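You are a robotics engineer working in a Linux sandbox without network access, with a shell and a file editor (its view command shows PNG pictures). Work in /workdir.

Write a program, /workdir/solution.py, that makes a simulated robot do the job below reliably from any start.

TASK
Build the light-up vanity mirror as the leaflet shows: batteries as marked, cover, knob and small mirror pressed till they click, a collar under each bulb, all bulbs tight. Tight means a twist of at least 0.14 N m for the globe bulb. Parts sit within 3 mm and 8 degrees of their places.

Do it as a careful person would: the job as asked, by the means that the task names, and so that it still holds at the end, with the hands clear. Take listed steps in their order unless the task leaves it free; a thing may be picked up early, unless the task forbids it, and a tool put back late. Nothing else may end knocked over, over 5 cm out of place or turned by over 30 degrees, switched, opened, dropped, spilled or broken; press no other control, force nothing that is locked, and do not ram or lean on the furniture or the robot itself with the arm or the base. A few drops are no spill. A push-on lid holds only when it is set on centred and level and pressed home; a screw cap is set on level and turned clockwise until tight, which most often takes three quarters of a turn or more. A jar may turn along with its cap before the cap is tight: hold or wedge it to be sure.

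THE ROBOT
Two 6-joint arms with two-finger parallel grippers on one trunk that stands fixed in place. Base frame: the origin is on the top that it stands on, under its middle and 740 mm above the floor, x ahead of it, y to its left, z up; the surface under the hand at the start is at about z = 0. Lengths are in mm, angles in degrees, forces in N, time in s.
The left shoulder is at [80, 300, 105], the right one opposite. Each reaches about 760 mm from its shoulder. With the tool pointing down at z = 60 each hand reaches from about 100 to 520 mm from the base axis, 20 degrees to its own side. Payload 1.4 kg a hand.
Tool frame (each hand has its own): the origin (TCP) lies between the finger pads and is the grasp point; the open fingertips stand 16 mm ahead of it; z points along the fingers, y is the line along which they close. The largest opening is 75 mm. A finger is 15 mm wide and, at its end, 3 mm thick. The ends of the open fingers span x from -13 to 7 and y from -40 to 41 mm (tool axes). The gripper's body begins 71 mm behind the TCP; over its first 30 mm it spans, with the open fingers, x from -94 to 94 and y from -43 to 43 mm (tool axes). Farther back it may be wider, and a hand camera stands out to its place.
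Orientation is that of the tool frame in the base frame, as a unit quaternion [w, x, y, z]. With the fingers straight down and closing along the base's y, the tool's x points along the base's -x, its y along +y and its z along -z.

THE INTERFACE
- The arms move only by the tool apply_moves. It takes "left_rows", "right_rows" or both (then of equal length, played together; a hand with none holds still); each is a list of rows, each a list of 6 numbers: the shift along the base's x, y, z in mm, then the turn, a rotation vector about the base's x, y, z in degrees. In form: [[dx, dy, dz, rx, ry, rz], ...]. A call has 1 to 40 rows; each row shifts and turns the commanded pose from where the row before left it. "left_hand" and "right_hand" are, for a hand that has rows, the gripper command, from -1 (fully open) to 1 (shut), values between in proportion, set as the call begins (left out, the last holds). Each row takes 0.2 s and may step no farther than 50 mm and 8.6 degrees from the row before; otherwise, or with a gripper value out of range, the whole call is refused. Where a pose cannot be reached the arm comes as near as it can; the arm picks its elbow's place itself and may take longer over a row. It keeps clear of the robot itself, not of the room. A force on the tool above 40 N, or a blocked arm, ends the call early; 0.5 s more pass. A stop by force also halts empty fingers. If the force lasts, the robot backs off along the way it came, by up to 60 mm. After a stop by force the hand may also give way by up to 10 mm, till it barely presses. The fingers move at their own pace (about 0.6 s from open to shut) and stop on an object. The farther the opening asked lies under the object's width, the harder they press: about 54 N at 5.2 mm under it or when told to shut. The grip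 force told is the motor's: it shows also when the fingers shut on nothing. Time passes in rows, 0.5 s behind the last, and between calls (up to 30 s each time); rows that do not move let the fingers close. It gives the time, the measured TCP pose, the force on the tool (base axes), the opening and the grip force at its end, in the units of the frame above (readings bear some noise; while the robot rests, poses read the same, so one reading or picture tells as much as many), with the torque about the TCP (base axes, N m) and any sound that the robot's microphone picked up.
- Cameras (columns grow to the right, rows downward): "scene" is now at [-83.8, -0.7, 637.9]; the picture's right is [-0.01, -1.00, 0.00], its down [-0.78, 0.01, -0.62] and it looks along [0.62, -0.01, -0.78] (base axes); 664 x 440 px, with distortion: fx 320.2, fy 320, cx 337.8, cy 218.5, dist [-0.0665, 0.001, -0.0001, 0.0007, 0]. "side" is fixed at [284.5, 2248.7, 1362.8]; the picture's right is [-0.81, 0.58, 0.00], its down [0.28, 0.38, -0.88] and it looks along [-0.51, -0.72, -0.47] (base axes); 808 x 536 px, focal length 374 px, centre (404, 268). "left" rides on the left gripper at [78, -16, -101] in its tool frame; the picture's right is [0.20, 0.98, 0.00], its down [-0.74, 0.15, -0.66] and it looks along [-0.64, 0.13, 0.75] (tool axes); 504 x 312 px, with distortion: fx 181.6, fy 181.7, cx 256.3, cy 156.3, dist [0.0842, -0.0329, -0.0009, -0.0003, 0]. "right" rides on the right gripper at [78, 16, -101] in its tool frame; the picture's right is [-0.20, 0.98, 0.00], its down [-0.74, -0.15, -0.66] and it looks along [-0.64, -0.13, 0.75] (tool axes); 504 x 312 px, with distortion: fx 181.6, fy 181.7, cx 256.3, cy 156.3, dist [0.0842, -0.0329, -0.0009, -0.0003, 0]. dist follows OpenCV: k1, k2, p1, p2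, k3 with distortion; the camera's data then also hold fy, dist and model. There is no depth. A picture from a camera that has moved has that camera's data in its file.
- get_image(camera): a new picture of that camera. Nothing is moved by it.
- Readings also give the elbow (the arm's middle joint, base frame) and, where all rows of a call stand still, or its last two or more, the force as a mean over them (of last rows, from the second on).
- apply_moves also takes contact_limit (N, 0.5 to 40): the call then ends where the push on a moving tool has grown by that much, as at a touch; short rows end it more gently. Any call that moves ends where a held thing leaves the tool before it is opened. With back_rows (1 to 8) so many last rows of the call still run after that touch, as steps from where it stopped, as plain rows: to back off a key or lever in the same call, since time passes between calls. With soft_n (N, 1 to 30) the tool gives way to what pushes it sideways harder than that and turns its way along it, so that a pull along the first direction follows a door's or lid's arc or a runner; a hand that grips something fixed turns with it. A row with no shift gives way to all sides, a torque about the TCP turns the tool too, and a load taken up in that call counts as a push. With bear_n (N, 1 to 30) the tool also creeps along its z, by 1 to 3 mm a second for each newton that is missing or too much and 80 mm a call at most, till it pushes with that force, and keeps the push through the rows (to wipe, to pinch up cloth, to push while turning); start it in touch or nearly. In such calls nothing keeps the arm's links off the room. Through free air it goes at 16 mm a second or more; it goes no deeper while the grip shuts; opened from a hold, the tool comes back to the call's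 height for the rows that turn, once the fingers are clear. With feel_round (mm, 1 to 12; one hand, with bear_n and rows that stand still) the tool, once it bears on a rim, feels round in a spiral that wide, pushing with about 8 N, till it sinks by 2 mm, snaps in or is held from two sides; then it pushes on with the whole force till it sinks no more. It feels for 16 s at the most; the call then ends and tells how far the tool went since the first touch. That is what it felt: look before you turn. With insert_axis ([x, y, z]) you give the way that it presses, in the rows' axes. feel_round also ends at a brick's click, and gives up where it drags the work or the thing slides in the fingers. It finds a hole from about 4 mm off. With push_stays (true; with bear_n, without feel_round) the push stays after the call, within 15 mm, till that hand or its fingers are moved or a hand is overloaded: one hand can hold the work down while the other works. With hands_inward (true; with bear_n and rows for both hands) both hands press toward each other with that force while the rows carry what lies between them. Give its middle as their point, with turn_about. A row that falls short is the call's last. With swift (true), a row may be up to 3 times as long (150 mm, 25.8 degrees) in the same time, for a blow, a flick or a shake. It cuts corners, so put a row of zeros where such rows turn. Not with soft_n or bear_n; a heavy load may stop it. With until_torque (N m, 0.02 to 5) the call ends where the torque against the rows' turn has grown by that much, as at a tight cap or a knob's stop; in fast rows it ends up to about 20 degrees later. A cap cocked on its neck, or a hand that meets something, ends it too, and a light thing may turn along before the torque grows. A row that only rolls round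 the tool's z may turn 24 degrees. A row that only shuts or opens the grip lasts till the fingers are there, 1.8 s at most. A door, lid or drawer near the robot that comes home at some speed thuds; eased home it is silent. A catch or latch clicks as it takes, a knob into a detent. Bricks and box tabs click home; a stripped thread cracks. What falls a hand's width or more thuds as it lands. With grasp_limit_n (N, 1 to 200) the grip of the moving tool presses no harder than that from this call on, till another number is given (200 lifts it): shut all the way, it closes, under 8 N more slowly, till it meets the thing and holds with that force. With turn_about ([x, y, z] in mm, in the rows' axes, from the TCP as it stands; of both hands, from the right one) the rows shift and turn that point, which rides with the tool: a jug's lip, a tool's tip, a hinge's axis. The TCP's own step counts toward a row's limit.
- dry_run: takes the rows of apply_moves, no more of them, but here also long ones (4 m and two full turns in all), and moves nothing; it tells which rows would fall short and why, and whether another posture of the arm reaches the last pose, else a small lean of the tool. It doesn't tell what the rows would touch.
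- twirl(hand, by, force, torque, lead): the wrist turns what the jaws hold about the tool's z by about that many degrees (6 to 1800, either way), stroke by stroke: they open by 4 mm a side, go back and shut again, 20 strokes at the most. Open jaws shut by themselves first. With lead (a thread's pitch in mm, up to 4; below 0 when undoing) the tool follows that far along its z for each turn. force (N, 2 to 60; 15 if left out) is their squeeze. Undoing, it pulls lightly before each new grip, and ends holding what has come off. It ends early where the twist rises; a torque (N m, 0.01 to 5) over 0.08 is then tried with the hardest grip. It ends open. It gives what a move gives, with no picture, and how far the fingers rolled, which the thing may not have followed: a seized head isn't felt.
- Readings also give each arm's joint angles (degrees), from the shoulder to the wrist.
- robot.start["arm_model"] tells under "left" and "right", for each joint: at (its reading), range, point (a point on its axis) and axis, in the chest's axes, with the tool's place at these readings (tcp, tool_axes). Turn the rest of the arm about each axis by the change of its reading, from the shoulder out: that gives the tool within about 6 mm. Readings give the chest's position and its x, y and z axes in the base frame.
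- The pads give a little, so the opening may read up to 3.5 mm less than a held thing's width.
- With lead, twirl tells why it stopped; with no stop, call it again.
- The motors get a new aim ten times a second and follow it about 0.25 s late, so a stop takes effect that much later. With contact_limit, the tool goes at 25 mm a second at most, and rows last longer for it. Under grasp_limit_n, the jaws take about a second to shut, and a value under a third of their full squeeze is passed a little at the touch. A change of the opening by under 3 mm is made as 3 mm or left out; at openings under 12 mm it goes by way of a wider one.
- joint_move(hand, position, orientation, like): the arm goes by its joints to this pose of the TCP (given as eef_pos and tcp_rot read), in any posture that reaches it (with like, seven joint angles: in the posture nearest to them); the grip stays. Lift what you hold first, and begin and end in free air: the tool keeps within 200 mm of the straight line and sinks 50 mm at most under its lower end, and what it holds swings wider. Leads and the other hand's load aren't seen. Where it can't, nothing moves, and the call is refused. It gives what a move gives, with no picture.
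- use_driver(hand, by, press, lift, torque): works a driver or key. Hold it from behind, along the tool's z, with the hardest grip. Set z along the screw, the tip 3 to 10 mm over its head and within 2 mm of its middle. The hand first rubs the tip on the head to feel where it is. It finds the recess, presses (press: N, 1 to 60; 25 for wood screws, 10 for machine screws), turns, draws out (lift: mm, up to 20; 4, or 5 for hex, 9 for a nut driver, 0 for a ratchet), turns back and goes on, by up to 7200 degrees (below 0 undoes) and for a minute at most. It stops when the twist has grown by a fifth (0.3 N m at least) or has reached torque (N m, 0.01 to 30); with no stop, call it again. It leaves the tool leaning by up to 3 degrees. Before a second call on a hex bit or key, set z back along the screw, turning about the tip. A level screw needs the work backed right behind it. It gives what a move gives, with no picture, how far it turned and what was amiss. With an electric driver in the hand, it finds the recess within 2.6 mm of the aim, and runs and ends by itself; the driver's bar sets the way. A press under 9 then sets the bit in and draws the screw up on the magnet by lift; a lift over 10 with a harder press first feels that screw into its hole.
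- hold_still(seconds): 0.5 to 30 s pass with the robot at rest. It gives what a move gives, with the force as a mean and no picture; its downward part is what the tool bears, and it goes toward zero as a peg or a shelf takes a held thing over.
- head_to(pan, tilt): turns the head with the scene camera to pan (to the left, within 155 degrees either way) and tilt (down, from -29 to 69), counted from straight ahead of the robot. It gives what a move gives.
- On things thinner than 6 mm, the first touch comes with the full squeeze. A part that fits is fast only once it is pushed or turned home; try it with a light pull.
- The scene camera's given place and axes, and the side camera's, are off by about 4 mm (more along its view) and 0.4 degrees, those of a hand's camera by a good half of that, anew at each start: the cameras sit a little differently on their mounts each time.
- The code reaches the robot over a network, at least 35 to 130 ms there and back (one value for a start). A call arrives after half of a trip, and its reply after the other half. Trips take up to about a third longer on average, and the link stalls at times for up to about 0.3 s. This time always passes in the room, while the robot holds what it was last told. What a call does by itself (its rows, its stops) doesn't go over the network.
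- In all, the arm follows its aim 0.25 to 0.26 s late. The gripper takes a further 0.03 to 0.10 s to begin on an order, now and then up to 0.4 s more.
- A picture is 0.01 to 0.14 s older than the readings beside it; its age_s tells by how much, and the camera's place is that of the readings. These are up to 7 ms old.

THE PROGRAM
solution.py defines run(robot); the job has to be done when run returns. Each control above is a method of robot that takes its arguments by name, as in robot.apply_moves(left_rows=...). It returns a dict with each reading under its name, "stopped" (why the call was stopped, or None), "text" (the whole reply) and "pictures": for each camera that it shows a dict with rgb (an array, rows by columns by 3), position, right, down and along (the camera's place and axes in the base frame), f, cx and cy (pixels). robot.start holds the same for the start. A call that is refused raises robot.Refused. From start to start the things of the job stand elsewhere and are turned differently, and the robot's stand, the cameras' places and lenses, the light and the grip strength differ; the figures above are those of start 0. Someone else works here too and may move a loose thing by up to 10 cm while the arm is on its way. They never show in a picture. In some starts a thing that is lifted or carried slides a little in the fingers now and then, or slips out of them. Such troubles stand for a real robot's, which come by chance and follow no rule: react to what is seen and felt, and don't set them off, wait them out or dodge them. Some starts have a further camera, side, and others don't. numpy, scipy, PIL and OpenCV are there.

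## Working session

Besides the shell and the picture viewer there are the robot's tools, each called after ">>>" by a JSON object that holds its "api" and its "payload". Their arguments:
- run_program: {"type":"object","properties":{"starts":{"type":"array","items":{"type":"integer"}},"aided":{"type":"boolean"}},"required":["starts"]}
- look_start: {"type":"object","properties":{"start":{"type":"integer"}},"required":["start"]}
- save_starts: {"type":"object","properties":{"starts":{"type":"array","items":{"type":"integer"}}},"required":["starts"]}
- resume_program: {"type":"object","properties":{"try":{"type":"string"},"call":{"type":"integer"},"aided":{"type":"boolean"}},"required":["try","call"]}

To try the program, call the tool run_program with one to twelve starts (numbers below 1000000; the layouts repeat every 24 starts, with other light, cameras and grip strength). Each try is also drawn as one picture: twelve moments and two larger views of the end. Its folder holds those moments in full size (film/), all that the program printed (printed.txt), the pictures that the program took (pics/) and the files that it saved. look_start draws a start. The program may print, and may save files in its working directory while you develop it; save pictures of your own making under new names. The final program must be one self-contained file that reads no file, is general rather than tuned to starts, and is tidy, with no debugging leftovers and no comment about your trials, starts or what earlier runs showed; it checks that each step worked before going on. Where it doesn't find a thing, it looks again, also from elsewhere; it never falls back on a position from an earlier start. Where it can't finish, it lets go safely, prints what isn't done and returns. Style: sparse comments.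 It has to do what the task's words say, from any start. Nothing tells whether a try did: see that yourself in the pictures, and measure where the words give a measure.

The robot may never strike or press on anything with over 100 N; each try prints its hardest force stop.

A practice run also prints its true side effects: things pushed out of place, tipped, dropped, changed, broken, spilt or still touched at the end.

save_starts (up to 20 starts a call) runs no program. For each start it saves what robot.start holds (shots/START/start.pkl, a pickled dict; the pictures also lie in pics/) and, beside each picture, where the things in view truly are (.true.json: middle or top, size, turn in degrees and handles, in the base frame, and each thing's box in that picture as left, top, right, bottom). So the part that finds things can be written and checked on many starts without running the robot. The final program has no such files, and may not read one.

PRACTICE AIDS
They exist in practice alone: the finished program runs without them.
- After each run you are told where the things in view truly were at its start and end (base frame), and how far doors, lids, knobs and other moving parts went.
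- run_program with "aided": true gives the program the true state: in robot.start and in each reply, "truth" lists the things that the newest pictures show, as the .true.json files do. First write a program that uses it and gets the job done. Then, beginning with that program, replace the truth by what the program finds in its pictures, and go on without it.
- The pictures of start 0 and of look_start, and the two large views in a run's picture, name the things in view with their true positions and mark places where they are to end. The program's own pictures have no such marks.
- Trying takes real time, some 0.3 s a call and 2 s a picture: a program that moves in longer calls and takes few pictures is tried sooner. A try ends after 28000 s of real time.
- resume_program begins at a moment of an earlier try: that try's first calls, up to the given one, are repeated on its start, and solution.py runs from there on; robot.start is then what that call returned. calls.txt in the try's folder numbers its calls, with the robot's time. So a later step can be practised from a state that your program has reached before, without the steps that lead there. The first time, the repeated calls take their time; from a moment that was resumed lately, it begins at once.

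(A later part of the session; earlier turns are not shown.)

```bash
cd /workdir; cat src/f_find.py src/g_plan.py
```

```text
    def floor(self, points):
        return support(self.board, self.frame(), points)

    def ground(self):
        return board_solids(self.board) + frame_solids(self.frame())

    def settle(self, part, T, views, reaches):
        """Fit a resting part; it is taken to lie level unless it looks much more like being propped up."""
        floors = self.floor(apply(T, part.balls[:, :3]))
        rests = [pose((*T[:2, 3], floors.mean() + part.half)) @ turn(Z, heading(T[:3, 0]))]
        starts, loose, doubt = [T], rests[0], .1 * (np.ptp(floors) == 0)
        if isinstance(part, Bulb):
            for stand in self.stands():
                if norm(stand - T[:3, 3]) < 13:
                    mean = pose((*T[:2, 3], stand[2]))
                    return fit_part(part, pose(T[:3, 3]), views, mean, (9, 9, 2, .2, .2, .2), reaches)
            drops = {12.2, floors[0] - floors[-1] + 12.2}
            rests = [pose((*T[:2, 3], floors[0] + part.half)) @ turn(Z, heading(T[:3, 2]))
                     @ turn(Y, np.degrees(np.arccos(min(1, drop / 43)))) for drop in drops]
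            starts, loose, doubt = [pose(T[:3, 3], rest[:3, :3]) for rest in rests], T, .17
        spread = (9, 9, 1.8 + 9 * max(view.vagueness() for view in views), 1.5, 1.5, 9)
        fits = [fit_part(part, S, views, rest, spread, reaches) for S, rest in zip(starts, rests)]
        level = max(fits, key=lambda fit: fit[1])
        propped = fit_part(part, T, views, loose, (9, 9, 5, 12, 12, 9), (3, *reaches))
        if part.stem:
            room = clearance(carried(propped[0], part.balls)[:, None], self.ground())
            doubt += .03 * max(0, min(0, room[0]) - room[1:].min() - 4)
        return propped if propped[1] > level[1] + doubt else level

    def stands(self):
        """Where the globe of a loose, upright bulb can be."""
        return np.vstack([apply(self.board, [(*xy, 57) for xy in RACK_HOLES]),
                          apply(self.frame(), [(*xy, Bulb.lodge) for xy in SOCKETS])])

    def grounded(self, part):
        """The part's pose, lifted out of what it lies on."""
        floors = [s for s in self.solids(None, self.parts) if s.floor]
        return raised(part.T, max(0, -clearance(part.spheres(None), floors)))

    def candidates(self, kind, cells, views):
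        rest = pose(cells + np.outer(self.floor(cells) + kind.half, Z))
        if kind is Bulb:
            holes = [p for p in self.stands() if norm(cells[:, :2] - p[:2], axis=1).min() < 15]
            p = np.vstack([rest[:, :3, 3], rest[:, :3, 3] + 13 * Z, *holes])
            p = p[colour_scores([('white', 1, 8 * circle(3))], pose(p), views) > .5]
            score = globe_scores(p, views)
            return [T for i in peaks(score, p, 25, 12, .2) for T in neck_poses(p[i], views, self.ground())]
        if len(kind.yaws) > 1:
            middle = [(kind.marks[0][0], 1, np.array([(0, 0, kind.half / 2)]))]
            rest = rest[colour_scores(middle, rest, views) > .4]
            rest = rest[::1 + len(rest) // 1500]
            rest = (rest[:, None] @ turn(Z, kind.yaws)).reshape(-1, 4, 4)
        else:
            colour, _, points = kind.marks[0]
            rest = rest[colour_scores([(colour, 1, points[::4])], rest, views) > .15]
        score = colour_scores(kind.marks, rest, views)
        return [rest[i] for i in peaks(score, rest[:, :3, 3], 14, 2 * kind.count + 3, .25)]

    def examine(self, part, views, reaches=(3, 2, 2)):
        """Refit a resting part, and score how surely it lies there."""
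        part.T, share = self.settle(part, part.T, views, reaches)
        part.score = share * min(1, colour_scores(part.marks, part.T[None], views)[0] + .25)
        return part.score

    def loose(self):
        return [part for part in self.parts if part.place is None and not part.holder]

    def detect(self, cells, views, kinds=KINDS):
        """All loose parts that the views show near the cells, best first."""
        fine = (cells[:, None] * [1, 1, 0] + spots(*[np.arange(-10.5, 11, 4.2)] * 2, 0)).reshape(-1, 3)
        fixed = [s for s in self.solids(None, self.parts) if not s.floor]
        found, kept = [], []
        for kind in kinds:
            for part in map(kind, self.candidates(kind, fine, views)):
                near = best_views(part, part.T, views, 4)
                if not near or self.examine(part, near) < .2:
                    continue
                free = lambda solids: all(s.distance(part.T[:3, 3]) > part.half - 4 for s in solids)
                if (part.score > .5 or free(fixed)) and all(free(p.solids()) for p in self.fitted()):
                    found.append(part)
        for part in sorted(found, key=lambda p: -p.score):
            if not any(map(part.overlaps, kept)):
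                kept.append(part)
        return kept

    def scan(self, cells, views=()):
        """Look the cells over and renew what is known of the loose parts there."""
        views = [*views, *self.survey(cells)]
        for view in views:
            view.T = view.arm.camera(view.state, view.arm.errors) if view.local is None else self.frame() @ view.local
        found = self.detect(cells, views)
        for old in self.loose():
            same = [part for part in found if part.overlaps(old)]
            for part in same:
                part.failures = old.failures
            if same or norm(cells[:, :2] - old.T[:2, 3], axis=1).min() < 18:
                self.parts.remove(old)
        self.parts += found
        for kind in KINDS:
            same = sorted((p for p in self.parts if type(p) is kind), key=lambda p: -p.score - (p.place is not None))
            self.parts = [p for p in self.parts if p not in same[kind.count:] or p.score > .45]


# ---------------------------------------------------------- choosing a grasp

Plan = collections.namedtuple('Plan', 'cost arm part grasp goal')


def away(T, height):
    """Tool poses raised within the plane between the fingers."""
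    y = T[..., :3, 1]
    return pose(height * unit(Z - y[..., 2:] * y)) @ T


class Planner(Bench):
    def rate(self, arm, part, T, opening, rise):
        """The cost of putting the tool at each pose from above; infinite where it can't."""
        cost = np.full(len(T), np.inf)
        a, above = arm.solve(T), arm.solve(away(T, rise))
        margin = np.minimum(arm.margin(a), arm.margin(above))
        ok = (margin > 2.5) & (T[:, 2, 2] < -.45)
        if not ok.any():
            return cost
        other = self.other(arm)
        solids = self.solids(None, [part]) + self.arm_solids(other, other.home)
        near = [s for s in solids if s.distance(T[ok][:, :3, 3]).min() < 330]
        floors, things = [s for s in near if s.floor], [s for s in near if not s.floor]
        hand = hand_balls(arm, opening)
        low, high = body_balls(arm, a[ok], hand), body_balls(arm, above[ok], hand)
        fingers = np.arange(2 * len(FINGER)) + low.shape[1] - len(hand)
        room = np.minimum(clearance(low, things, table=False), clearance(high, things, table=False))
        body = np.minimum(clearance(np.delete(low, fingers, 1), floors + things), inner_room(a[ok], hand))
        tips = clearance(low[:, fingers], floors)
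        penalty = (40 * np.exp(-room / 2.5) + 40 * np.exp(-body / 5) + 30 * np.exp(-margin[ok] / 5)
                   + .008 * angle(T[ok][:, :3, 2], -Z) ** 2 + .02 * abs(a[ok][:, 5]) + 12 * stretch(a[ok]))
        aside = np.min([clearance(low[:, fingers] + [*d, 0], floors) for d in 3.5 * circle(4)], 0)
        penalty += 18 * (aside < 0)
        for snag in self.snags:
            skew = 90 - abs(90 - angle(T[ok][:, :3, 1], snag[:3, 1]))
            penalty += 45 * np.exp(-(norm((T[ok] - snag)[:, :3, 3], axis=1) / 18) ** 2 - (skew / 20) ** 2)
        cost[ok] = np.where((room > 1 - 2.5 * min(2, part.failures)) & (body > 3) & (tips > .5), penalty, np.inf)
        return cost

    def outlook(self, arm, T):
        """A cost for seeing little of the frame from these tool poses."""
        p = apply(inv(T @ arm.mount()) @ self.frame(), PROBES[::3])
        x, y = p[..., 0] / p[..., 2], p[..., 1] / p[..., 2]
        seen = (p[..., 2] > 30) & (abs(x) < 1.25) & (abs(y) < .8) & ((y < -.2) | (abs(x) > .55))
        return 25 * np.exp(-seen.sum(-1) / 12)

    def carry_plan(self, arm, part, start, goals, later=None):
        """The cheapest grasp to take the part at start and set it at one of the goals.

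        later is what each goal will cost afterwards; without it the goals are on the frame.
        """
        options = []
        for family in part.grasps(later is None):
            cost = family.cost + self.rate(arm, part, start @ family.T, family.spread, 30)
            cost += self.random.uniform(0, 8 * part.failures, len(cost))
            options += [family._replace(T=G, cost=c) for G, c in zip(family.T, cost) if c < np.inf]
        best, known = Plan(np.inf, arm, part, None, None), {}
        for grasp in sorted(options, key=lambda grasp: grasp.cost):
            if grasp.cost + (0 if later is None else later.min()) >= best.cost:
                break
            T = goals @ grasp.T
            keys = [t.tobytes() for t in (T + 1e-7).round(2) + 0]
            if any(key not in known for key in keys):
                cost = self.rate(arm, part, T, grasp.width + 8, 22)
                known.update(zip(keys, cost + (self.outlook(arm, T) if later is None else later)))
            cost = grasp.cost + np.array([known[key] for key in keys])
            if cost.min() < best.cost:
                best = Plan(cost.min(), arm, part, grasp, goals[cost.argmin()])
        return best

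    def adapted(self, plan, goals):
        """The goal to head for, now that it is known how the part sits in the hand."""
        arm, part = plan.arm, plan.part
        goals = np.concatenate([plan.goal[None], goals])
        T = goals @ inv(part.T)
        cost = self.rate(arm, part, raised(T, 3), arm.opening + 8, 20) + self.outlook(arm, T)
        if arm.margin(arm.solve(raised(T[0], np.array([0, 22])))).min() > 1:
            cost[0] = min(cost[0] - 10, 99 if norm(gap(part.T, inv(plan.grasp.T))[3:]) < 9 else np.inf)
        if np.isinf(cost.min()):
            raise Trouble(f'the {part.name} sits badly in the fingers')
        return goals[cost.argmin()]

    def direct_plan(self, part, start, goal):
        arms = [arm for arm in self.arms if max(norm((T - arm.foot)[:2, 3]) for T in (start, goal)) < 720]
        plans = [self.carry_plan(arm, part, start, goal @ part.alike()) for arm in arms]
        return min(plans + [Plan(np.inf, None, part, None, None)], key=lambda plan: plan.cost)

    def free_spots(self, part, arms):
        """Poses in which the part can lie for a while, handy for these arms."""
        points = apply(self.board, spots(range(-280, 181, 20), range(-420, 421, 20), 0))
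        points[:, 2] = self.floor(points)
        things = [s for s in self.solids(None, [part]) if not s.floor] + frame_solids(self.frame())[:1]
        room = clearance(np.c_[points + 25 * Z, 0 * points[:, 0] + 35][:, None], things, False)
        merit = 2 * room - sum(abs(norm(points - arm.foot[:3, 3], axis=1) - 290) for arm in arms)
        poses = []
        for i in peaks(np.where((room > 8) & (points[:, 0] > 90), merit + 1e3, 0), points, 45, 30, 0):
            T = pose(points[i]) @ part.rests()
            balls = carried(T, part.balls)
            level = (self.floor(balls[:, None, :, :3] + 22 * circle(4)[:, None]) == points[i, 2]).all((1, 2))
            poses.append(T[level & (clearance(balls, things, False) > 16)])
        return np.concatenate([T for T in poses if len(T)][:5] + [np.zeros((0, 4, 4))])

    def relay_plan(self, part, goal):
        """The cheapest way to lay the part down where it is easier to take to the goal."""
        arm, alike = self.nearest(part.T), part.alike()
        rests = self.free_spots(part, (arm, self.nearest(goal)))
        later = np.array([self.direct_plan(part, T, goal).cost for T in rests])
        keep = np.argsort(later)[:14]
        if not np.isfinite(later).any():
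            return Plan(np.inf, arm, part, None, None)
        return self.carry_plan(arm, part, part.T, (rests[keep, None] @ alike).reshape(-1, 4, 4),
                               np.repeat(later[keep], len(alike)))

    def drag_plan(self, part):
        """An arm, a pose of its shut fingertips on the part, and a shift to a handier spot."""
        arm = self.nearest(part.T)
        balls, foot = part.spheres(None), arm.foot[:3, 3]
        points = [part.T[:3, 3] + 4 * Z] if isinstance(part, Collar) else []
        points += sorted(balls[:, :3] + balls[:, 3:] * Z, key=lambda p: norm(p - foot) - 9 * p[2])[:3]
        things = [s for s in self.solids(None, [part]) if not s.floor] + frame_solids(self.frame())[:1]
        shifts = np.vstack([length * circle(18) for length in (55, 110)])
        room = np.array([clearance(carried(pose(k * shifts), balls), things, False) for k in (.2, .4, .6, .8, 1)])
        toll = (.3 * abs(norm(part.T[:3, 3] + shifts - foot, axis=1) - 330) - 3 * np.minimum(room.min(0), 3)
                - np.minimum(room[-1], 25) + self.random.uniform(0, 2 * part.failures, len(shifts)))
        spin, pitch, roll = combinations(range(-24, 25, 8), range(0, 63, 4), range(-105, 106, 15))
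        for point in points:
            T = (pose(point) @ turn(Z, heading(point - foot) + spin) @ turn(Y, -pitch) @ DOWN @ turn(Z, roll)
                 @ pose((-2, 0, -16)))
            first = self.rate(arm, part, T, 0, 12)
            T, first = T[first < np.inf], first[first < np.inf]
            for shift in shifts[np.argsort(toll)[:6]] if len(T) else ():
                cost = first + sum(self.rate(arm, part, pose(k * shift) @ T, 0, 12) for k in (.5, 1))
                if cost.min() < np.inf:
                    return arm, T[cost.argmin()], shift
        raise Trouble(f'the {part.name} is out of reach')

    def sweep_plan(self, arm, part):
        """The best clockwise sweep of the tool round a standing bulb, in the bulb's axes."""
        best = (-np.inf, None)
        for tilt in (0, 9, -9, 17, -17, 25, -25, 33, -33):
            G = turn(Z, np.arange(360, -180, -5)) @ turn(Y, tilt) @ DOWN @ pose((0, 0, -4))
            T = self.frame() @ part.place @ G
            cost = np.maximum(*(self.rate(arm, part, raised(T, h), 54, 20) for h in (0, part.lodge - part.seat)))
            good = (cost - .008 * tilt ** 2 < 15)[1:] & (abs(np.diff(arm.solve(T), axis=0)).max(1) < 11)
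            for start in np.flatnonzero(good[:72]):
                count = np.r_[good[start:start + 32], False].argmin()
                merit = count - cost[start + 1:start + count + 1].mean()
                if count > 5 and merit > best[0]:
                    best = (merit, G[start + 1:start + count + 1])
        return best
```

```bash
cd /workdir; cat src/h_hands.py
```

```text
# ------------------------------------------------------- taking and setting down

class Handler(Planner):
    def grip(self, arm, opening, force=200):
        arm.send([arm.command], grasp_limit_n=force, **{f'{arm.name}_hand': 1 - min(75, opening) / 37.5})

    def go(self, arm, T, step=14, **options):
        path = arm.straight(T)
        if arm.margin(path).min() < -3:
            raise Trouble('out of reach')
        return arm.glide(path, step, rest=1, **options)

    def above(self, arm, T, height, lift=away, ease=0):
        """Joint angles as near to this height over T as the arm reaches; ease trades height for margin."""
        heights = np.linspace(height, 10, 16)
        a = arm.solve(np.array([lift(T, h) for h in heights]))
        margin = arm.margin(a)
        if margin.max() < 1:
            raise Trouble('out of reach')
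        return a[np.where(margin > 1, heights + ease * np.minimum(margin, 9), 0).argmax()]

    def rise(self, arm, height, lift=away, step=10):
        arm.learn(self.go(arm, arm.tool(self.above(arm, arm.tool(), height, lift)), step))

    def holds(self, arm):
        return abs(arm.opening - arm.held.grasp.width) < 2.5 + .05 * arm.held.grasp.width

    def weigh(self, arm, view, clear=True):
        """Fit where the held part sits in the hand; it may have slid down or turned between the pads."""
        part, near = arm.held, copy.copy(view)
        if not self.holds(arm):
            raise Trouble(f'the {part.name} slipped out')
        near.T, down = arm.mount(), -arm.tool()[2, :3] * [1, 0, 1]
        ray = unit(part.guess[:3, 3] - near.T[:3, 3])
        spread = np.diag([1, 1.3, 1, 2, part.wobble, 2]) ** 2
        spread[:3, :3] += 1.5 ** 2 * np.outer(ray, ray) + 3 ** 2 * np.outer(down, down)
        fits = [fit_part(part, part.T, [near], part.guess, spread, (4, 3, 2, 2))]
        if clear:
            shifts = np.array([k * down + x * X for k in range(-3, 13) for x in (-2, 0, 2)])
            spins = np.outer([0, 3, -3, 6, -6, 10, -10, 15, -15, 21, -21, 28, -28, 36, -36], Y)
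            fits += [fit_part(part, T, [near], pose(part.guess[:3, 3], T[:3, :3]), spread, (3, 2, 2))
                     for T in promising(part, part.guess, near, shifts, spins)]

        def merit(fit):
            step = gap(fit[0], part.guess)
            return fit[1] - .02 * np.sqrt(step @ np.linalg.solve(spread, step))
        part.T, share = max(fits, key=merit)
        if clear and part.stem and share < .52:
            fits = [fit_part(part, T, [near], T, (1, 1, 1, 4, 4, 4), (4, 3, 2)) for T in swivels(part.T, near)]
            fits = [fit for fit in fits if fit[1] > max(.48, share + .08)] or [(part.T, share)]
            part.T = max(fits, key=lambda fit: fit[1] - .001 * angle(fit[0][:3, 2], part.guess[:3, 2]))[0]
        if clear:
            part.guess = part.T

    def spot(self, part, view):
        """Make sure that the part lies about where it was thought to, and follow it."""
        before, others = part.T, [p for p in self.parts if p is not part and not p.holder]
        view.block(p.spheres(None) for p in others if p.score > .5 and not p.overlaps(part))
        if view.shows(part.outline(before, view.T[:3, 3])[0]).mean() < .4:
            return
        self.examine(part, [view], (5, 3, 2))
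        rivals = self.detect(before[:3, 3] + spots((-25, 0, 25), (-25, 0, 25), 0), [view], [type(part)])
        for T in neck_poses(part.T[:3, 3], [view], self.ground()) if part.stem else ():
            rivals.append(Bulb(T))
            self.examine(rivals[-1], [view], (5, 3, 2))
        for rival in rivals:
            if rival.score > part.score + .06 and not any(map(rival.overlaps, others)):
                part.T, part.score = rival.T, rival.score
        if part.score < min(.45, .17 + .1 * part.failures):
            self.mislay(part, before)
            raise Trouble(f'the {part.name} is gone')
        twins = part.T @ part.twins
        part.T = twins[np.einsum('kij,ij->k', twins[:, :3, :3], before[:3, :3]).argmax()]
        change = gap(part.T, before)
        if norm(change[:3]) > 16 + 20 * view.vagueness() or norm(change[3:]) > 18:
            raise Trouble(f'the {part.name} lies otherwise')

    def mislay(self, part, T):
        self.parts.remove(part)
        self.suspects.append(T[:3, 3])

    def pinch(self, arm, part, grasp):
        """Shut on the part, and not on the rails that it may lie between."""
        T = part.T @ grasp.T
        for attempt in range(7):
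            self.go(arm, T, 7)
            short = gap(arm.tool(), T)[2]
            if short > 4:
                self.snags.append(T)
                self.go(arm, away(T, short + 5), 6)
                if attempt > 2:
                    break
                T = raised(part.T @ grasp.T, 1.5) @ pose(self.random.uniform(-2.5, 2.5) * Y)
                continue
            self.grip(arm, 0, 8)
            extra = arm.opening - grasp.width
            if -.06 * grasp.width < extra < 2.5:
                return self.grip(arm, 0, part.grip)
            self.grip(arm, grasp.spread)
            if not isinstance(part, Battery):
                break
            T = raised(T, 2 if extra > 0 else -2.5)
            self.go(arm, away(T, 8), 6)
        self.suspects.append(part.T[:3, 3])
        raise Trouble(f'no hold on the {part.name}')

    def pick(self, arm, part, grasp):
        self.park(self.other(arm))
        arm.resync()
        self.travel(arm, self.above(arm, part.T @ grasp.T, 85, ease=3))
        self.grip(arm, grasp.spread)
        self.spot(part, self.look(arm))
        arm.learn(self.go(arm, arm.tool(self.above(arm, part.T @ grasp.T, 28))))
        self.spot(part, self.look(arm))
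        self.pinch(arm, part, grasp)
        part.grasp = grasp
        part.origin, part.T = (part.T, arm.tool()), inv(arm.tool()) @ part.T
        part.T[1, 3] = 0
        part.guess, part.holder, arm.held = part.T, arm, part
        self.rise(arm, 35, raised)
        self.weigh(arm, self.look(arm))

    def let_go(self, arm):
        part = arm.held
        arm.send([arm.aim(arm.angles())] * 2)
        self.grip(arm, arm.opening + 3.5)
        self.grip(arm, arm.opening + 6)
        part.T, part.holder, arm.held = arm.tool() @ part.T, None, None

    def lay(self, arm, goal):
        part = arm.held
        tool = goal @ inv(part.T)
        self.travel(arm, self.above(arm, tool, 25, raised))
        part.origin = goal, tool
        self.weigh(arm, self.look(arm))
        if norm(gap(tool @ part.T, goal)[3:]) > 30:
            raise Trouble(f'the {part.name} has turned in the fingers')
        self.go(arm, raised(goal, -.5) @ inv(part.T), 5)
        self.let_go(arm)
        part.T = goal
        self.rise(arm, 45, step=8)

    def put_back(self, arm):
        part, (place, tool) = arm.held, arm.held.origin
        lowest = lambda T: (carried(T, part.balls) @ [0, 0, 1, -1]).min()
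        self.travel(arm, self.above(arm, tool, 35, raised))
        self.go(arm, raised(tool, lowest(place) - lowest(tool @ part.T) + .5), 5)
        self.let_go(arm)
        self.suspects.append(place[:3, 3])
        self.rise(arm, 45, step=8)

    def drag(self, part):
        """Draw a part that can't be grasped to a handier spot, with the shut fingertips on top of it."""
        arm = self.nearest(part.T)
        if self.face(arm, part.T[:3, 3], (150, 350)):
            self.spot(part, self.look(arm))
        arm, T, shift = self.drag_plan(part)
        self.park(self.other(arm))
        self.suspects += [part.T[:3, 3], part.T[:3, 3] + shift]
        self.grip(arm, 0, 20)
        arm.resync()
        self.travel(arm, self.above(arm, T, 30))
        self.go(arm, raised(T, -1), 6)
        for end in (T, pose(shift) @ T):
            self.go(arm, raised(end, -1), 7, push=-3.5 * Z)
        self.rise(arm, 45)
        self.grip(arm, 60)

    def sight(self, arm, clear=True):
        """Look at the frame and the held part, and note how far off the arm's own idea is."""
        view = self.look(arm)
        if view.local is None and clear and view.quality[1] > 40:
            self.doubt(4, 1.5)
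            if not self.register(view, 5):
                self.register(view, 14)
        if view.local is not None or clear:
            arm.fix = view.T @ inv(arm.tool() @ arm.mount())
        if arm.held:
            self.weigh(arm, view, clear)
        return view

    def reframe(self):
        """Look at the whole frame from one side after another, until its place is beyond doubt."""
        near, seen = self.nearest(self.frame()), False
        for arm in (near, near, self.other(near)) * 2:
            if self.face(arm, self.frame()[:3, 3] + 30 * Z + self.random.normal(0, 20, 3), (300, 420), 50):
                view = self.look(arm)
                if not view.sure or view.quality[0] < .6 * view.quality[1]:
                    self.doubt(8, 2)
                    if not self.register(view):
                        self.find_frame(view)
                if view.sure:
                    return
                seen = seen or view.local is not None
        if not seen:
            raise Trouble('the mirror frame is not to be seen')

    def hover(self, arm, T, height, lift=away):
        """Go above a tool pose in the frame's axes; look from farther off if the frame can't be made out there."""
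        for attempt in range(2):
            if attempt:
                self.reframe()
                self.park(self.other(arm))
            self.travel(arm, self.above(arm, self.frame() @ T, height, lift))
            view = self.sight(arm)
            if view.local is not None or view.quality[1] <= 40:
                return

    def seen(self, arm):
        """The held part's pose in the frame's axes."""
        return inv(self.frame()) @ arm.fix @ arm.tool() @ arm.held.T

    def tool_for(self, arm, wanted):
        return inv(arm.fix) @ self.frame() @ wanted @ inv(arm.held.T)

    def peck(self, arm, aim):
        """Hover over the aim, then come down by the shoulder alone so that no other joint slips."""
        miss = np.zeros(3)
        for _ in range(6):
            a = arm.solve(self.tool_for(arm, pose(-.3 * miss - arm.bias) @ aim))
            if arm.margin(a) < -1:
                raise Trouble('out of reach')
            way = self.frame()[:3, :3].T @ jacobian(a)[:3, 1]
            swing = np.eye(6)[1] / -way[2]
            arm.glide([a - 4.5 * swing], 3, rest=1)
            miss = gap(self.seen(arm), aim)[:3]
            miss, height = miss - way * miss[2] / way[2], miss[2]
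            arm.bias = np.clip(arm.bias + .2 * miss, -5, 5)
            if norm(miss) < .9:
                break
        arm.glide([arm.angles() + (height + 7.5) * swing], 2.5, rest=1)

    def depth(self, arm):
        """Look how far the held part's highest end is above its lodging."""
        self.sight(arm, False)
        part, T = arm.held, self.seen(arm)
        return T[2, 3] + part.span * abs(T[2, 0]) - part.lodge

    def sink(self, arm, goal, offset, bias):
        """Follow the part down past the rim; tells whether it is lodged."""
        part = arm.held
        for attempt in range(3):
            self.go(arm, self.tool_for(arm, pose(offset + (part.lodge - part.seat - 2) * Z) @ goal), 3, push=-2 * Z)
            height, T = self.depth(arm) - max(0, bias), self.seen(arm)
            offset, drop = gap(T, goal)[:3] * [1, 1, 0], part.rim - part.lodge
            if not part.stem or norm(offset) > 8 or height > drop - 1.5:
                return height < drop / 2 and norm(offset) < 8
            if height < 2.2 + .4 * attempt and norm(offset) < 4.5:
                return True
            # The thread's tip is in the socket's mouth, so the globe's offset tells how the bulb leans.
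            tip = np.degrees(np.cross(T[:3, 2], unit(offset + part.stem * Z)))
            part.T = part.guess = part.T @ inv(T) @ moved(T, np.r_[0, 0, 0, tip])
            offset = 0 * offset
        return False

    def insert(self, arm, goal):
        """Lower the held part into its seat, trying wherever it most likely is until it passes the rim."""
        part, arm.bias = arm.held, np.zeros(3)
        top = raised(goal, part.rim - part.seat)
        self.hover(arm, top @ inv(part.T), 22, raised)
        arm.learn(self.go(arm, self.tool_for(arm, raised(top, 9)), 6))
        eye = inv(self.frame()) @ self.sight(arm, False).T
        ray, ahead = unit((self.seen(arm) - eye)[:3, 3]), np.cross((self.seen(arm) @ inv(part.T))[:3, 1], Z)
        doubt = 1.7 ** 2 * np.outer(ray, ray) + (part.stem / 22) ** 2 * np.outer(ahead, ahead) + .7 ** 2 * np.eye(3)
        mean, grid = np.zeros(3), spots(*[np.arange(-7, 7.1, .5)] * 2, 0)
        fits = lambda offsets: np.exp(-norm((offsets @ goal[:3, :3])[..., :2] / part.slack, axis=-1) ** 4)
        near, untried, levels, blocked = fits(grid[:, None] - grid), np.ones(len(grid)), [], 0
        for attempt in range(20):
            d = (grid - mean)[:, :2]
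            aim = grid[(near @ (untried * (1 + (d @ np.linalg.inv(doubt[:2, :2]) * d).sum(1) / 4) ** -3)).argmax()]
            self.peck(arm, pose(aim + mean[2] * Z) @ top)
            landed = gap(self.seen(arm), top)[:3]
            blocked += landed[2] > 7 or norm((landed - aim)[:2]) > 9
            if blocked > 2:
                self.suspects.append((self.frame() @ goal)[:3, 3])
                raise Trouble(f'something is in the way of the {part.name}')
            if landed[2] < np.percentile(levels or [-.5], 70) - 1.5:
                if self.sink(arm, goal, landed * [1, 1, 0], mean[2]):
                    break
                slope = self.seen(arm)[:3, 0]
                if isinstance(part, Cover) and abs(slope[2]) > .025:
                    untried[(grid - landed * [1, 1, 0]) @ slope * np.sign(slope[2]) < 1.5] *= .3
                self.go(arm, self.tool_for(arm, pose(landed * [1, 1, 0] + 5 * Z) @ top), 4)
            else:
                if not levels:
                    gain = doubt[2] / (doubt[2, 2] + .6 ** 2)
                    mean, doubt = gain * np.clip(landed[2], -1.5, 4), doubt - np.outer(gain, doubt[2])
                levels.append(landed[2])
            untried *= (1 - .7 * fits(grid - landed)) * (1 - .3 * fits(grid - aim))
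            if attempt % 5 == 4:
                self.go(arm, self.tool_for(arm, raised(top, 12)), 6)
                arm.resync()
                self.sight(arm)
        else:
            raise Trouble(f'the {part.name} does not go in')
        if self.lean(part, self.seen(arm)) > 9 + part.stem / 8:
            raise Trouble(f'the {part.name} has turned in the fingers')

    def lean(self, part, T):
        return abs(90 - angle(T[:3, 0], Z)) if isinstance(part, Battery) else angle(T[:3, 2], Z)

    def press(self, arm):
        """Push down harder and harder until it clicks."""
        force = 6
        while force < 32 and not arm.clicked:
            force += 4.5
            arm.send([arm.aim(arm.angles(), 0, -f * Z) for f in (force - 2, force, force)])
        arm.send([arm.aim(arm.angles(), 0, -f * Z) for f in (force / 2, 0)])

    def tap(self, arm, part):
        """Press a part with the shut fingertips; tells whether it clicked."""
        spin, tilt = combinations(range(0, 360, 15), (0, 12, -12, 24, -24))
        T = (self.frame() @ pose((*part.place[:2, 3], part.lodge + part.half))
             @ turn(Z, spin) @ turn(Y, tilt) @ DOWN @ pose((-2, 0, -16)))
        cost = self.rate(arm, part, T, 0, 20) + .05 * norm(np.nan_to_num(arm.solve(T)) - arm.angles(), axis=1)
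        arm.clicked = False
        if np.isfinite(cost.min()):
            T = T[cost.argmin()]
            self.grip(arm, 0, 20)
            arm.resync()
            self.travel(arm, self.above(arm, T, 14, raised))
            self.go(arm, raised(T, -2), 4)
            self.press(arm)
            self.rise(arm, 45, raised)
            self.grip(arm, 60)
        return arm.clicked

    def stroke(self, arm, T):
        """Sweep through the poses; gives the twist that the wrist holds at the end."""
        a = arm.solve(inv(arm.fix) @ T)
        if arm.margin(a).min() < -3:
            raise Trouble('out of reach')
        arm.glide(a, rest=1)
        return arm.reply[f'{arm.name}_wrist_torque'][2]

    def screw(self, part):
        """Turn the bulb in until the pinching pads slip at a twist well over the one asked."""
        (merit, G), arm = max(((self.sweep_plan(arm, part), arm) for arm in self.arms), key=lambda o: o[0][0])
        if G is None:
            raise Trouble('no room to turn the bulb')
        poses = lambda count=len(G): self.frame() @ part.sitting() @ G[(len(G) - count) // 2:][:count]
        self.park(self.other(arm))
        arm.resync()
        self.grip(arm, 54)
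        self.hover(arm, part.sitting() @ G[0], 50)
        self.go(arm, inv(arm.fix) @ poses()[0], 8)
        idle, force, firm = np.clip(self.stroke(arm, poses()), 0, .08), 19, 0
        while firm < 2 and part.turned < 1.6 * THREAD:
            count = min(len(G), max(8, (THREAD - part.turned) // 5 + 1))
            if count > 8:
                self.sight(arm, False)
            back = norm((inv(arm.fix) @ poses() - arm.tool())[:, :3, :3], axis=(1, 2)).argmin()
            self.stroke(arm, poses()[(len(G) - count) // 2:back + 1][::-1])
            self.grip(arm, 0, force)
            if abs(arm.opening - part.width) > 4:
                raise Trouble('no hold on the bulb')
            part.turned += 5 * (count - 1)
            twist = self.stroke(arm, poses(count)) - idle
            firm = firm + 1 if twist > 1.3 * TIGHT and part.turned > THREAD else 0
            if not firm and part.turned > 1.15 * THREAD:
                force = min(30, 1.1 * force)
            self.grip(arm, 52)
        self.rise(arm, 50, step=8)
        return firm == 2
```

```bash
cd /workdir; cat src/i_job.py; cat dev/harness.py
```

```text
# ----------------------------------------------------------------- the job

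class Seat:
    def __init__(self, kind, xy, yaw=0):
        self.kind, self.T = kind, pose((*xy, kind.seat)) @ turn(Z, yaw)
        self.part = self.arm = None

    def done(self):
        return self.part is not None and self.part.fast


class Assembly(Handler):
    def prepare(self):
        views = self.calibrate()
        self.scan(self.cells(), views)
        plus = [('red', sign, spots((-1.5, 0, 1.5), sign * np.array([17, 18.5, 20]), 31)) for sign in (1, -1)]
        ends = colour_scores(plus, self.frame() @ pose([(*xy, 0) for xy in BAYS]), views)
        self.seats = ([Seat(Battery, xy, 90 if end > 0 else -90) for xy, end in zip(BAYS, ends)]
                      + [Seat(Cover, HOLDER, 90), Seat(Knob, SHAFT), Seat(Mirror, PEG)]
                      + [Seat(kind, xy) for kind in (Collar, Bulb) for xy in SOCKETS])

    def choose(self, seat):
        """The next carry for this seat, and whether it ends there."""
        parts, goal = [p for p in self.loose() if isinstance(p, seat.kind)], self.frame() @ seat.T
        if not parts:
            self.search_all()
            raise Trouble(f'no {seat.kind.name} was in sight')
        for part in parts:
            part.T = self.grounded(part)
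        price = lambda plan: plan.cost + 12 * plan.part.failures + 150 * max(0, .5 - plan.part.score)
        direct = min((self.direct_plan(p, p.T, goal) for p in parts), key=price)
        parts.sort(key=lambda p: norm((p.T - goal)[:3, 3]) + 200 * p.failures - 500 * p.score)
        if direct.cost > 36 or direct.part.failures > 1:
            for part in parts:
                relay = self.relay_plan(part, goal)
                if price(relay) + 4 < price(direct):
                    return relay, False
        if direct.grasp is None:
            for part in parts:
                part.failures += 1
            if parts[0].failures > 1:
                self.drag(parts[0])
            raise Trouble(f'no {seat.kind.name} could be taken')
        return direct, True

    def search_all(self):
        """Look the mat over again, and the table round it every second time."""
        self.searches, self.surveyed = self.searches + 1, False
        self.scan(self.cells(True, 0 if self.searches % 2 else 225))

    def confirm(self, arm, part):
        """Look whether the part is in its seat, from other sides too before denying it."""
        for attempt in range(3):
            if not attempt or self.face(arm, part.T[:3, 3] + self.random.normal(0, 10, 3), (150, 260), 45):
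                view = self.sight(arm, False)
                T, share = fit_part(type(part)(part.T), part.T, [view], part.T, (2, 2, 1.5, 4, 4, 4), (4, 2, 2))
                miss, ray = gap(T, part.T)[:3], unit(T[:3, 3] - view.T[:3, 3])
                if share > .33 and norm(miss - .6 * ray * (ray @ miss)) < 3 and self.lean(part, T) < 8:
                    return True
        return False

    def fit(self, plan, seat):
        arm, part = plan.arm, plan.part
        before = self.frame()
        self.pick(arm, part, plan.grasp)
        goal, arm.clicked = inv(before) @ self.adapted(plan, before @ seat.T @ part.alike()), False
        for _ in range(3):
            self.insert(arm, goal)
            if part.clicks and norm(part.T[:3, 3]) < 30:
                self.press(arm)
            if arm.clicked or not part.clicks or self.depth(arm) < (part.rim - part.lodge) / 2 + 1:
                break
            self.rise(arm, 25, raised)
        else:
            raise Trouble(f'the {part.name} does not stay in')
        self.let_go(arm)
        seat.part, seat.arm, part.place, part.fast, part.turned = part, arm, goal, arm.clicked, 0
        part.T = self.frame() @ part.sitting()
        self.doubt(.4, .15)
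        self.rise(arm, 45, step=8)

    def secure(self, seat):
        """Press or turn the part home, unless it has clicked; what stays loose is taken up anew."""
        arm, part = seat.arm, seat.part
        there = part.fast or self.confirm(arm, part)
        if there and not part.fast:
            if isinstance(part, Bulb):
                part.fast = self.screw(part)
            else:
                part.fast = not part.clicks or self.tap(arm, part) or self.tap(arm, part)
        if part.fast:
            return
        part.failures += 1
        if part.turned > THREAD and there:
            part.turned = THREAD
        elif not part.turned or part.failures > 3:
            seat.part, part.place = None, None
            self.suspects += [] if there else [part.T[:3, 3]]
        raise Trouble(f'the {part.name} is not home')

    def free_hands(self):
        """Lift the hands, and put back what they hold."""
        for arm in self.arms:
            part = arm.held
            if part and not self.holds(arm):
                arm.held = None
                self.mislay(part, arm.tool())
            elif not part and arm.tool()[2, 3] < 140:
                self.grip(arm, arm.opening + 12)
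            if arm.tool()[2, 3] < 140:
                with contextlib.suppress(Trouble):
                    self.rise(arm, 45, raised)
            arm.resync()
            if arm.held:
                self.put_back(arm)

    def recover(self):
        self.free_hands()
        self.reframe()
        if self.suspects:
            cells = self.cells(True)
            near = norm(cells[:, None, :2] - np.array(self.suspects)[:, :2], axis=2).min(1) < 150
            if near.any():
                self.scan(cells[near])
            self.suspects = []

    def fill(self, seat):
        shaken, troubles, self.searches = False, 0, 0
        for _ in range(32):
            plan = None
            try:
                if shaken:
                    self.recover()
                    if troubles % 5 == 0 and not seat.part:
                        self.search_all()
                shaken = False
                if seat.part:
                    return self.secure(seat)
                plan, final = self.choose(seat)
                if final:
                    self.fit(plan, seat)
                else:
                    self.pick(plan.arm, plan.part, plan.grasp)
                    self.lay(plan.arm, self.adapted(plan, plan.goal @ plan.part.twins[::3]))
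            except self.mishaps as trouble:
                print(f'trying again: {trouble}')
                shaken, troubles = True, troubles + 1
                if plan:
                    plan.part.failures += 1
        raise Trouble(f'the {seat.kind.name} could not be fitted')

    def persist(self, step):
        for attempt in range(4):
            try:
                if attempt:
                    self.free_hands()
                return step()
            except self.mishaps as trouble:
                print(f'trying again: {trouble}')
        raise Trouble('the robot is stuck')

    def finish(self):
        self.free_hands()
        for arm in self.arms:
            self.park(arm)


def run(robot):
    job = Assembly(robot)
    try:
        job.persist(job.unfold)
        job.persist(job.prepare)
        for seat in job.seats:
            job.fill(seat)
        print('the mirror is built')
    except Trouble as trouble:
        missing = ', '.join(seat.kind.name for seat in job.seats if not seat.done())
        print(f'{trouble}; not fitted: {missing or "any part"}')
    with contextlib.suppress(Trouble):
        job.persist(job.finish)


# ======== development harness
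import pickle, traceback, time, os
LOG=open('log.txt','w')
def log(*a):
    with np.printoptions(precision=1,suppress=True,linewidth=200): print(*a,file=LOG,flush=True)
TN={'globe bulb':'Bulb','dimmer knob':'Knob','battery':'Battery','magnifying mirror':'Mirror','battery cover':'Cover','bulb collar':'Collar'}
FRT=np.array([(345,70),(295,220),(345,-230),(295,120),(345,20),(345,170),(345,120),(295,320),(295,520)])
def six(T): return np.r_[T[:3,3],heading(T[:3,0]),angle(T[:3,2],Z)]
def centre(p,T): return apply(T,[(0,0,-13 if isinstance(p,Bulb) else 0)])[0]
class Spy:
    def __init__(s,robot): s.r=robot; s.n=0; s.last=None; s.start=robot.start; s.Refused=robot.Refused; s.clock=0; s.truth=None
    def __getattr__(s,k):
        f=getattr(s.r,k)
        def g(*a,**kw):
            t0=time.time()
            try: r=s.last=f(*a,**kw)
            except s.Refused as e: log('   REFUSED',k,str(e)[:200]); raise
            SPENT[k]=SPENT.get(k,0)+np.array([1,time.time()-t0]); s.n+=1; s.clock=r.get('clock',s.clock)
            if k=='get_image': s.truth=r.get('truth')
            odd={x:r[x] for x in r if x not in s.start and x not in ('truth','taken','stops so far') and 'joints allow' not in x and 'mean force' not in x}
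            if k!='dry_run' and (r.get('stopped') or odd): log('   call',s.n,k,odd or r.get('stopped'))
            return r
        return g
def pack(v): return dict(n=v.n,h=v.arm.name,state=v.state,opening=v.opening,T=v.T,local=v.local,quality=v.quality,depth=cv2.imencode('.png',v.depth.astype(np.uint16))[1],truth=v.truth,held=v.held,mount=v.mount,frame=v.frame,fits=v.fits)
HOVER=[]; _glide=Arm.glide
def glide(s,route,step=32,*a,**k):
    b=(s.name,JOB.robot.n,step,s.command.copy(),s.read.copy(),s.angles(),np.array(route[-1]),s.drag.copy()); r=_glide(s,route,step,*a,**k)
    if step<=3: HOVER.append(b+(s.command.copy(),s.read.copy(),s.angles()))
    return r
Arm.glide=glide
_resync=Arm.resync
def resync(s):
    b=s.read.copy(); c=JOB.robot.clock; _resync(s)
    if abs(s.read-b).max()>.35: log('  resync',s.name,s.read-b,'lead',s.command-s.read,'%.1fs'%(JOB.robot.clock-c))
Arm.resync=resync
import resource
OUT=[]; SPENT={}; VIEWS=[]; _fit=fit_part; _print=print
def fit_part(part,T,views,*a):
    r=_fit(part,T,views,*a)
    if views and hasattr(views[-1],'fits') and True: views[-1].fits[1:]=[]; views[-1].fits.append((type(part).__name__,inv(views[-1].T)@r[0],r[1]))
    return r
def print(*a,**k):
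    if 'file' not in k: log('PRINT',*a)
    if isinstance(sys.exc_info()[1],(ValueError,IndexError)): log('BUG',traceback.format_exc())
    _print(*a,**k)
_Assembly=Assembly
class Assembly(_Assembly):
    def origin(s): return np.r_[FRT[norm(FRT-s.board[:2,3],axis=1).argmin()],0]
    def true(s,part,local):
        c=[(np.array(t['centre'])-s.origin(),t) for t in s.robot.truth or [] if TN.get(t['name'])==type(part).__name__]
        if not c: return ''
        c,t=min(c,key=lambda c:norm(c[0]-centre(part,local))); return 'true %s y%.0f t%.0f'%(c.astype(int).tolist(),t['yaw'],t['tilt'])
    def snap(s,arm):
        v=super().snap(arm); v.n=s.robot.n; v.truth=s.robot.truth; v.held=arm.held and arm.held.name; v.mount=arm.mount(); v.frame=s.frame(); v.fits=[]
        VIEWS.append(v)
        while len(VIEWS)>2+len(OUT): OUT.append(pack(VIEWS[len(OUT)])); VIEWS[len(OUT)-1]=None
        return v
    def scan(s,cells,views=()):
        old=s.loose(); super().scan(cells,views); F=inv(s.frame())
        log('SCAN',len(cells),'call',s.robot.n,' '.join('%s%.0f(%d,%d,%d)'%(p.name[:3],100*p.score,*(F@p.T)[:3,3].round()) for p in s.loose() if p not in old))
    def choose(s,seat):
        s.plans=getattr(s,'plans',0)+1
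        t=time.process_time(); plan,final=super().choose(seat); p=plan.part
        log('PLAN' if final else 'RELAY',p.name,plan.arm.name,'cost %.0f spread %.0f tilts %.0f %.0f'%(plan.cost,plan.grasp.spread,angle((p.T@plan.grasp.T)[:3,2],-Z),angle((plan.goal@plan.grasp.T)[:3,2],-Z)),six(inv(s.frame())@p.T),'->',(inv(s.frame())@plan.goal)[:3,3],'%.0fs'%(time.process_time()-t),'call',s.robot.n)
        return plan,final
    def spot(s,part,view):
        try: super().spot(part,view)
        finally: view.fits.insert(0,(type(part).__name__,inv(view.T)@part.T,part.score)); L=inv(s.frame())@part.T; log('  spot',view.n,'%.2f'%part.score,centre(part,L),'t%.0f'%angle(L[:3,2],Z),s.true(part,L))
    def grip(s,arm,opening,force=200):
        super().grip(arm,opening,force)
        if force==8: log('  shut',arm.opening,'z %.1f'%arm.tool()[2,3],s.miss)
    def weigh(s,arm,view,*a):
        super().weigh(arm,view,*a); p=arm.held; near=copy.copy(view); near.T=arm.mount(); view.fits.insert(0,(type(p).__name__,inv(arm.mount())@p.T,_fit(p,p.T,[near],p.T,[.05]*6,(2,))[1]))
        if view.n!=getattr(s,'sighting',None): log('  weigh',view.n,gap(p.T,inv(p.grasp.T)),'%.2f'%view.fits[0][2],arm.opening)
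    def sight(s,arm,*a):
        s.sighting=s.robot.n+1; v=super().sight(arm,*a); p=arm.held
        if p: L=s.seen(arm); log('  sight',v.n,centre(p,L),'lean %.1f'%s.lean(p,L),s.true(p,L),'| %d/%d %.2f'%(*v.quality[:2],v.fits[0][2]))
        return v
    def go(s,arm,T,step=14,**k):
        r=super().go(arm,T,step,**k)
        if arm.held and step<4: log('    go',six(s.seen(arm)),arm.reply[arm.name+'_ft_force'])
        if step==7: s.miss=gap(arm.tool(),T)[:3]
        return r
    def peck(s,arm,aim):
        n=s.robot.n; super().peck(arm,aim); log('    peck',s.robot.n-n,aim[:3,3],'->',six(s.seen(arm)),arm.reply[arm.name+'_ft_force'])
    def press(s,arm):
        n=s.robot.n; super().press(arm); log('  press','clicked' if arm.clicked else 'NO CLICK',s.robot.n-n-1,six(s.seen(arm)) if arm.held else 'tips')
    def stroke(s,arm,T):
        t=super().stroke(arm,T); s.tw=getattr(s,'tw',[])+[t]; return t
    def screw(s,part):
        s.tw=[]; r=super().screw(part); log('  screw',r,part.turned,'idle %.2f'%s.tw[0],' '.join('%.0f'%(100*t) for t in s.tw[2::2]),s.true(part,part.place)); return r
    def confirm(s,arm,part):
        r=super().confirm(arm,part); v=VIEWS[-1]; L=inv(s.frame())@v.T@v.fits[-1][1]; log('  confirm',v.n,r,'%.2f'%v.fits[-1][2],gap(L,part.sitting())[:3],'%.1f'%s.lean(part,L),s.true(part,part.place)); return r
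    def drag_plan(s,part):
        r=super().drag_plan(part); log('DRAG',part.name,r[0].name,six(inv(s.frame())@part.T),r[2],'call',s.robot.n); return r
    def hover(s,*a):
        n=s.robot.n; super().hover(*a)
        if s.robot.n-n>3: log('  HOVER again',n,s.robot.n)
    def reframe(s):
        n=s.robot.n; b=s.x[-3:].copy()
        try: super().reframe()
        finally:
            if s.robot.n-n>3 or norm((s.x[-3:]-b)[:2])>2: log('  REFRAME',n,s.robot.n,s.x[-3:]-b,VIEWS[-1].sure,np.array(VIEWS[-1].quality))
    def recover(s):
        global TROUBLES; TROUBLES+=1
        if TROUBLES>MAXT: raise RuntimeError('too many troubles')
        super().recover()
    def unfold(s):
        if not RESUME: super().unfold()
    def prepare(s):
        if not RESUME: return super().prepare()
        st=pickle.load(open(RESUME,'rb')); now=s.robot.r.start; s.__dict__.update(st)
        for a in s.arms: a.robot=s.robot; a.errors=s.x[s.slots[a.name][0]:s.slots[a.name][-1]+1]
        s.snags=getattr(s,'snags',[])
        for p in s.parts:
            if not hasattr(p,'fast'): p.fast=p.place is not None; p.turned=0
        s.robot.n=int(RESUME.split('/')[-1].split('.')[0])
    def fill(s,seat):
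        if seat.done() or (ONLY and not ONLY(s.seats.index(seat))): return
        for a in s.arms: a.robot=None; a.reply={k:v for k,v in a.reply.items() if k!='pictures'}
        pickle.dump({k:v for k,v in s.__dict__.items() if k not in ('robot','mishaps')},open('%d.state'%s.robot.n,'wb'))
        for a in s.arms: a.robot=s.robot
        log('== seat',s.seats.index(seat),seat.kind.name,'call',s.robot.n,'clock',s.robot.clock,'frame',s.x[-3:],*[(a.drag*100).T.astype(int).tolist() for a in s.arms if s.seats.index(seat)%6==0])
        super().fill(seat)
        if s.seats.index(seat)%6==0: log('MB',resource.getrusage(0).ru_maxrss//1024)
    def __init__(s,robot):
        global JOB; JOB=s
        global RESUME
        if robot.start['clock']>5:
            import glob
            def dist(f):
                r=max((a.reply for a in pickle.load(open(f,'rb'))['arms']),key=lambda r:r['clock'])
                return abs(r['clock']-robot.start['clock'])+sum(norm(np.subtract(r[k],robot.start[k])) for k in ('left_eef_pos','right_eef_pos'))
            RESUME=min(glob.glob('/workdir/runs/*/*.state'),key=dist)
            log('RESUME',RESUME)
        if RESUME: robot.start=pickle.load(open(os.path.dirname(RESUME)+'/start.pkl','rb'))
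        pickle.dump(robot.start,open('start.pkl','wb')); super().__init__(robot)
for _c in (Battery,Cover,Knob,Mirror,Collar,Bulb,Arm,Seat,Grasp): _c.__module__='kit'
import types, sys
sys.modules['kit']=_m=types.ModuleType('kit'); _m.__dict__.update({c.__name__:c for c in (Battery,Cover,Knob,Mirror,Collar,Bulb,Arm,Seat,Grasp)})
TROUBLES=0; MAXT=5; RESUME=None; ONLY=None; _run=run
def run(robot):
    t=time.time()
    try: _run(Spy(robot))
    except Exception: log(traceback.format_exc()); _print(traceback.format_exc()[-400:])
    B=JOB; log('END call',B.robot.n,'clock',B.robot.clock,'real %.0f'%(time.time()-t),'cpu %.0f'%time.process_time(),'MB',resource.getrusage(0).ru_maxrss//1024)
    out=OUT+[pack(v) for v in VIEWS[len(OUT):]]; pickle.dump(HOVER,open('hover.pkl','wb'))
    pickle.dump(dict(views=out,x=B.x,P=B.P,board=B.board,white=[a.white for a in B.arms],lens=[a.lens for a in B.arms],mount=[a.given_mount for a in B.arms]),open('log.pkl','wb'))
```

```bash
cd /workdir; for s in 58 60 62 63; do echo "=== $s"; grep -E 'PRINT|REFRAME|HOVER|BUG|REFUSED|END|SCAN|DRAG|NO CLICK|screw|call [0-9]+ (apply|joint)' runs/036_start$s/log.txt | grep -v "heard': 'snap\|heard': \"snap" | sed -E 's/ +/ /g' | cut -c1-210; done; nproc; free -g
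```

```text
=== 58
SCAN 802 call 60 col88(-10,318,18) col86(53,335,18) sma84(149,-329,16) col83(-132,-299,18) kno83(-119,-483,8) col77(-95,318,17) bul77(103,-415,28) bul74(-176,296,20) bat73(-68,-318,16) bul73(170,355,29) bul72(1
 press NO CLICK 6 [-99.8 -25. 32.7 -90.7 1.5]
PRINT trying again: the collar is gone
SCAN 110 call 332 col77(-74,382,16) bul74(-176,296,20) col61(50,332,22) col48(-10,317,19)
 screw True 1150 idle 0.05 10 8 3 7 3 9 25 44 46 true [97, 138, 66] y44 t0
 screw True 1150 idle 0.04 11 4 6 3 8 8 6 41 38 32 true [97, -138, 66] y18 t0
 screw True 1150 idle 0.01 6 9 6 7 1 8 22 40 39 true [26, 138, 66] y-79 t0
 screw True 1150 idle 0.05 8 5 9 4 3 3 27 32 39 true [26, -138, 66] y44 t0
 screw True 1150 idle 0.00 6 10 10 7 8 5 25 46 40 true [-45, 138, 66] y-59 t0
 screw True 1150 idle 0.05 10 7 5 6 13 9 20 40 39 true [-45, -138, 66] y11 t0
PRINT the mirror is built
END call 966 clock 1945.1 real 3770 cpu 82 MB 405
=== 60
SCAN 753 call 64 bat89(-124,-493,6) col81(-95,-318,18) col78(75,-318,18) sma77(158,-397,15) col76(-23,-299,18) cov72(-11,393,16) bul68(-95,-240,57) col68(133,389,15) bul67(129,-273,28) bat66(27,-488,7) bat65(-7
SCAN 896 call 232 col83(-95,-318,19) sma80(157,-397,16) bul76(167,280,28) bul74(127,-274,30) bul71(189,-277,29) bul68(-95,-240,58) col67(133,390,17) col60(-23,-300,21) col44(74,-319,19) kno42(41,-427,10) col35(
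PRINT trying again: no knob was in sight
PRINT trying again: the collar lies otherwise
 screw True 1185 idle 0.06 8 4 7 6 1 4 26 18 31 30 true [97, 138, 66] y57 t0
 screw True 1150 idle 0.00 4 8 4 4 2 5 24 45 34 true [97, -138, 66] y-9 t0
 screw True 1150 idle 0.07 6 6 6 11 6 4 31 35 33 true [26, 138, 66] y-97 t0
 call 821 apply_moves {'right hand out of reach, approached as far as the arm can': "row 1 (row 1: the arm can't take that pose from this posture; short by 0.0 mm and 3.0 degrees)"}
 screw True 1150 idle 0.04 8 11 8 7 2 9 19 32 34 true [26, -138, 66] y-1 t0
 screw True 1325 idle 0.08 9 7 3 7 11 5 26 21 29 24 27 23 29 30 true [-45, 138, 66] y-72 t0
PRINT trying again: the bulb lies otherwise
 screw True 1150 idle 0.04 7 4 7 6 -1 8 26 33 34 true [-45, -138, 66] y-79 t0
PRINT the mirror is built
END call 1032 clock 2097.6 real 4122 cpu 109 MB 384
=== 62
SCAN 808 call 59 bat91(-127,-491,8) kno88(-37,-484,10) cov82(-10,395,18) col80(27,-338,19) bat80(13,-280,15) col79(-79,-320,19) col78(152,-323,18) bul71(176,-253,30) bul69(23,-194,30) bul68(-95,-239,57) col68(1
SCAN 951 call 453 bul71(176,-253,29) bul69(-95,-240,58) bul65(23,-194,29) bul65(180,259,29) bul64(53,337,28) col40(-74,286,17)
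PRINT trying again: no collar was in sight
 screw True 1150 idle 0.05 11 9 5 5 7 4 32 37 30 true [97, 138, 66] y46 t0
 screw True 1150 idle 0.02 5 4 6 6 9 7 3 12 23 44 39 true [97, -138, 66] y-2 t0
 screw True 1220 idle 0.06 6 11 9 5 10 9 30 41 19 25 31 true [26, 138, 66] y-78 t0
 screw True 1150 idle 0.01 5 5 6 7 4 2 22 41 42 true [26, -138, 66] y25 t0
 screw True 1150 idle 0.04 5 6 8 8 1 9 29 40 45 true [-44, 139, 66] y-63 t0
SCAN 949 call 971 bul66(-177,293,21)
PRINT trying again: no bulb was in sight
 screw True 1150 idle -0.02 8 6 11 5 7 6 36 47 41 true [-46, -137, 66] y25 t0
PRINT the mirror is built
END call 1074 clock 2156.8 real 3809 cpu 117 MB 405
=== 63
SCAN 805 call 68 bat91(12,-477,7) kno86(-54,-472,7) col81(145,-256,18) col79(-108,418,17) cov78(62,418,17) bul78(-144,-240,29) sma78(184,-389,16) col75(-25,329,18) bul75(134,406,28) bul74(176,250,30) bul72(30,-
 screw True 1150 idle 0.02 12 7 1 10 12 8 25 48 41 true [96, 140, 66] y-87 t0
 screw True 1150 idle 0.06 3 3 5 4 6 9 9 25 41 40 true [94, -136, 66] y65 t0
 screw True 1150 idle 0.02 8 8 10 8 5 4 30 33 46 true [25, 140, 66] y-99 t0
 screw True 1150 idle 0.01 7 4 4 8 5 7 43 28 31 true [23, -136, 66] y-2 t0
 screw True 1500 idle 0.05 7 6 4 8 2 4 26 26 15 20 21 16 19 22 27 20 17 34 35 true [-46, 141, 66] y-40 t0
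 screw True 1150 idle 0.05 7 7 9 6 11 5 30 47 44 true [-48, -134, 66] y77 t0
PRINT the mirror is built
END call 1048 clock 2102.2 real 3768 cpu 135 MB 424
2
               total        used        free      shared  buff/cache   available
Mem:               3           0           3           0           0           3
Swap:              0           0           0
```

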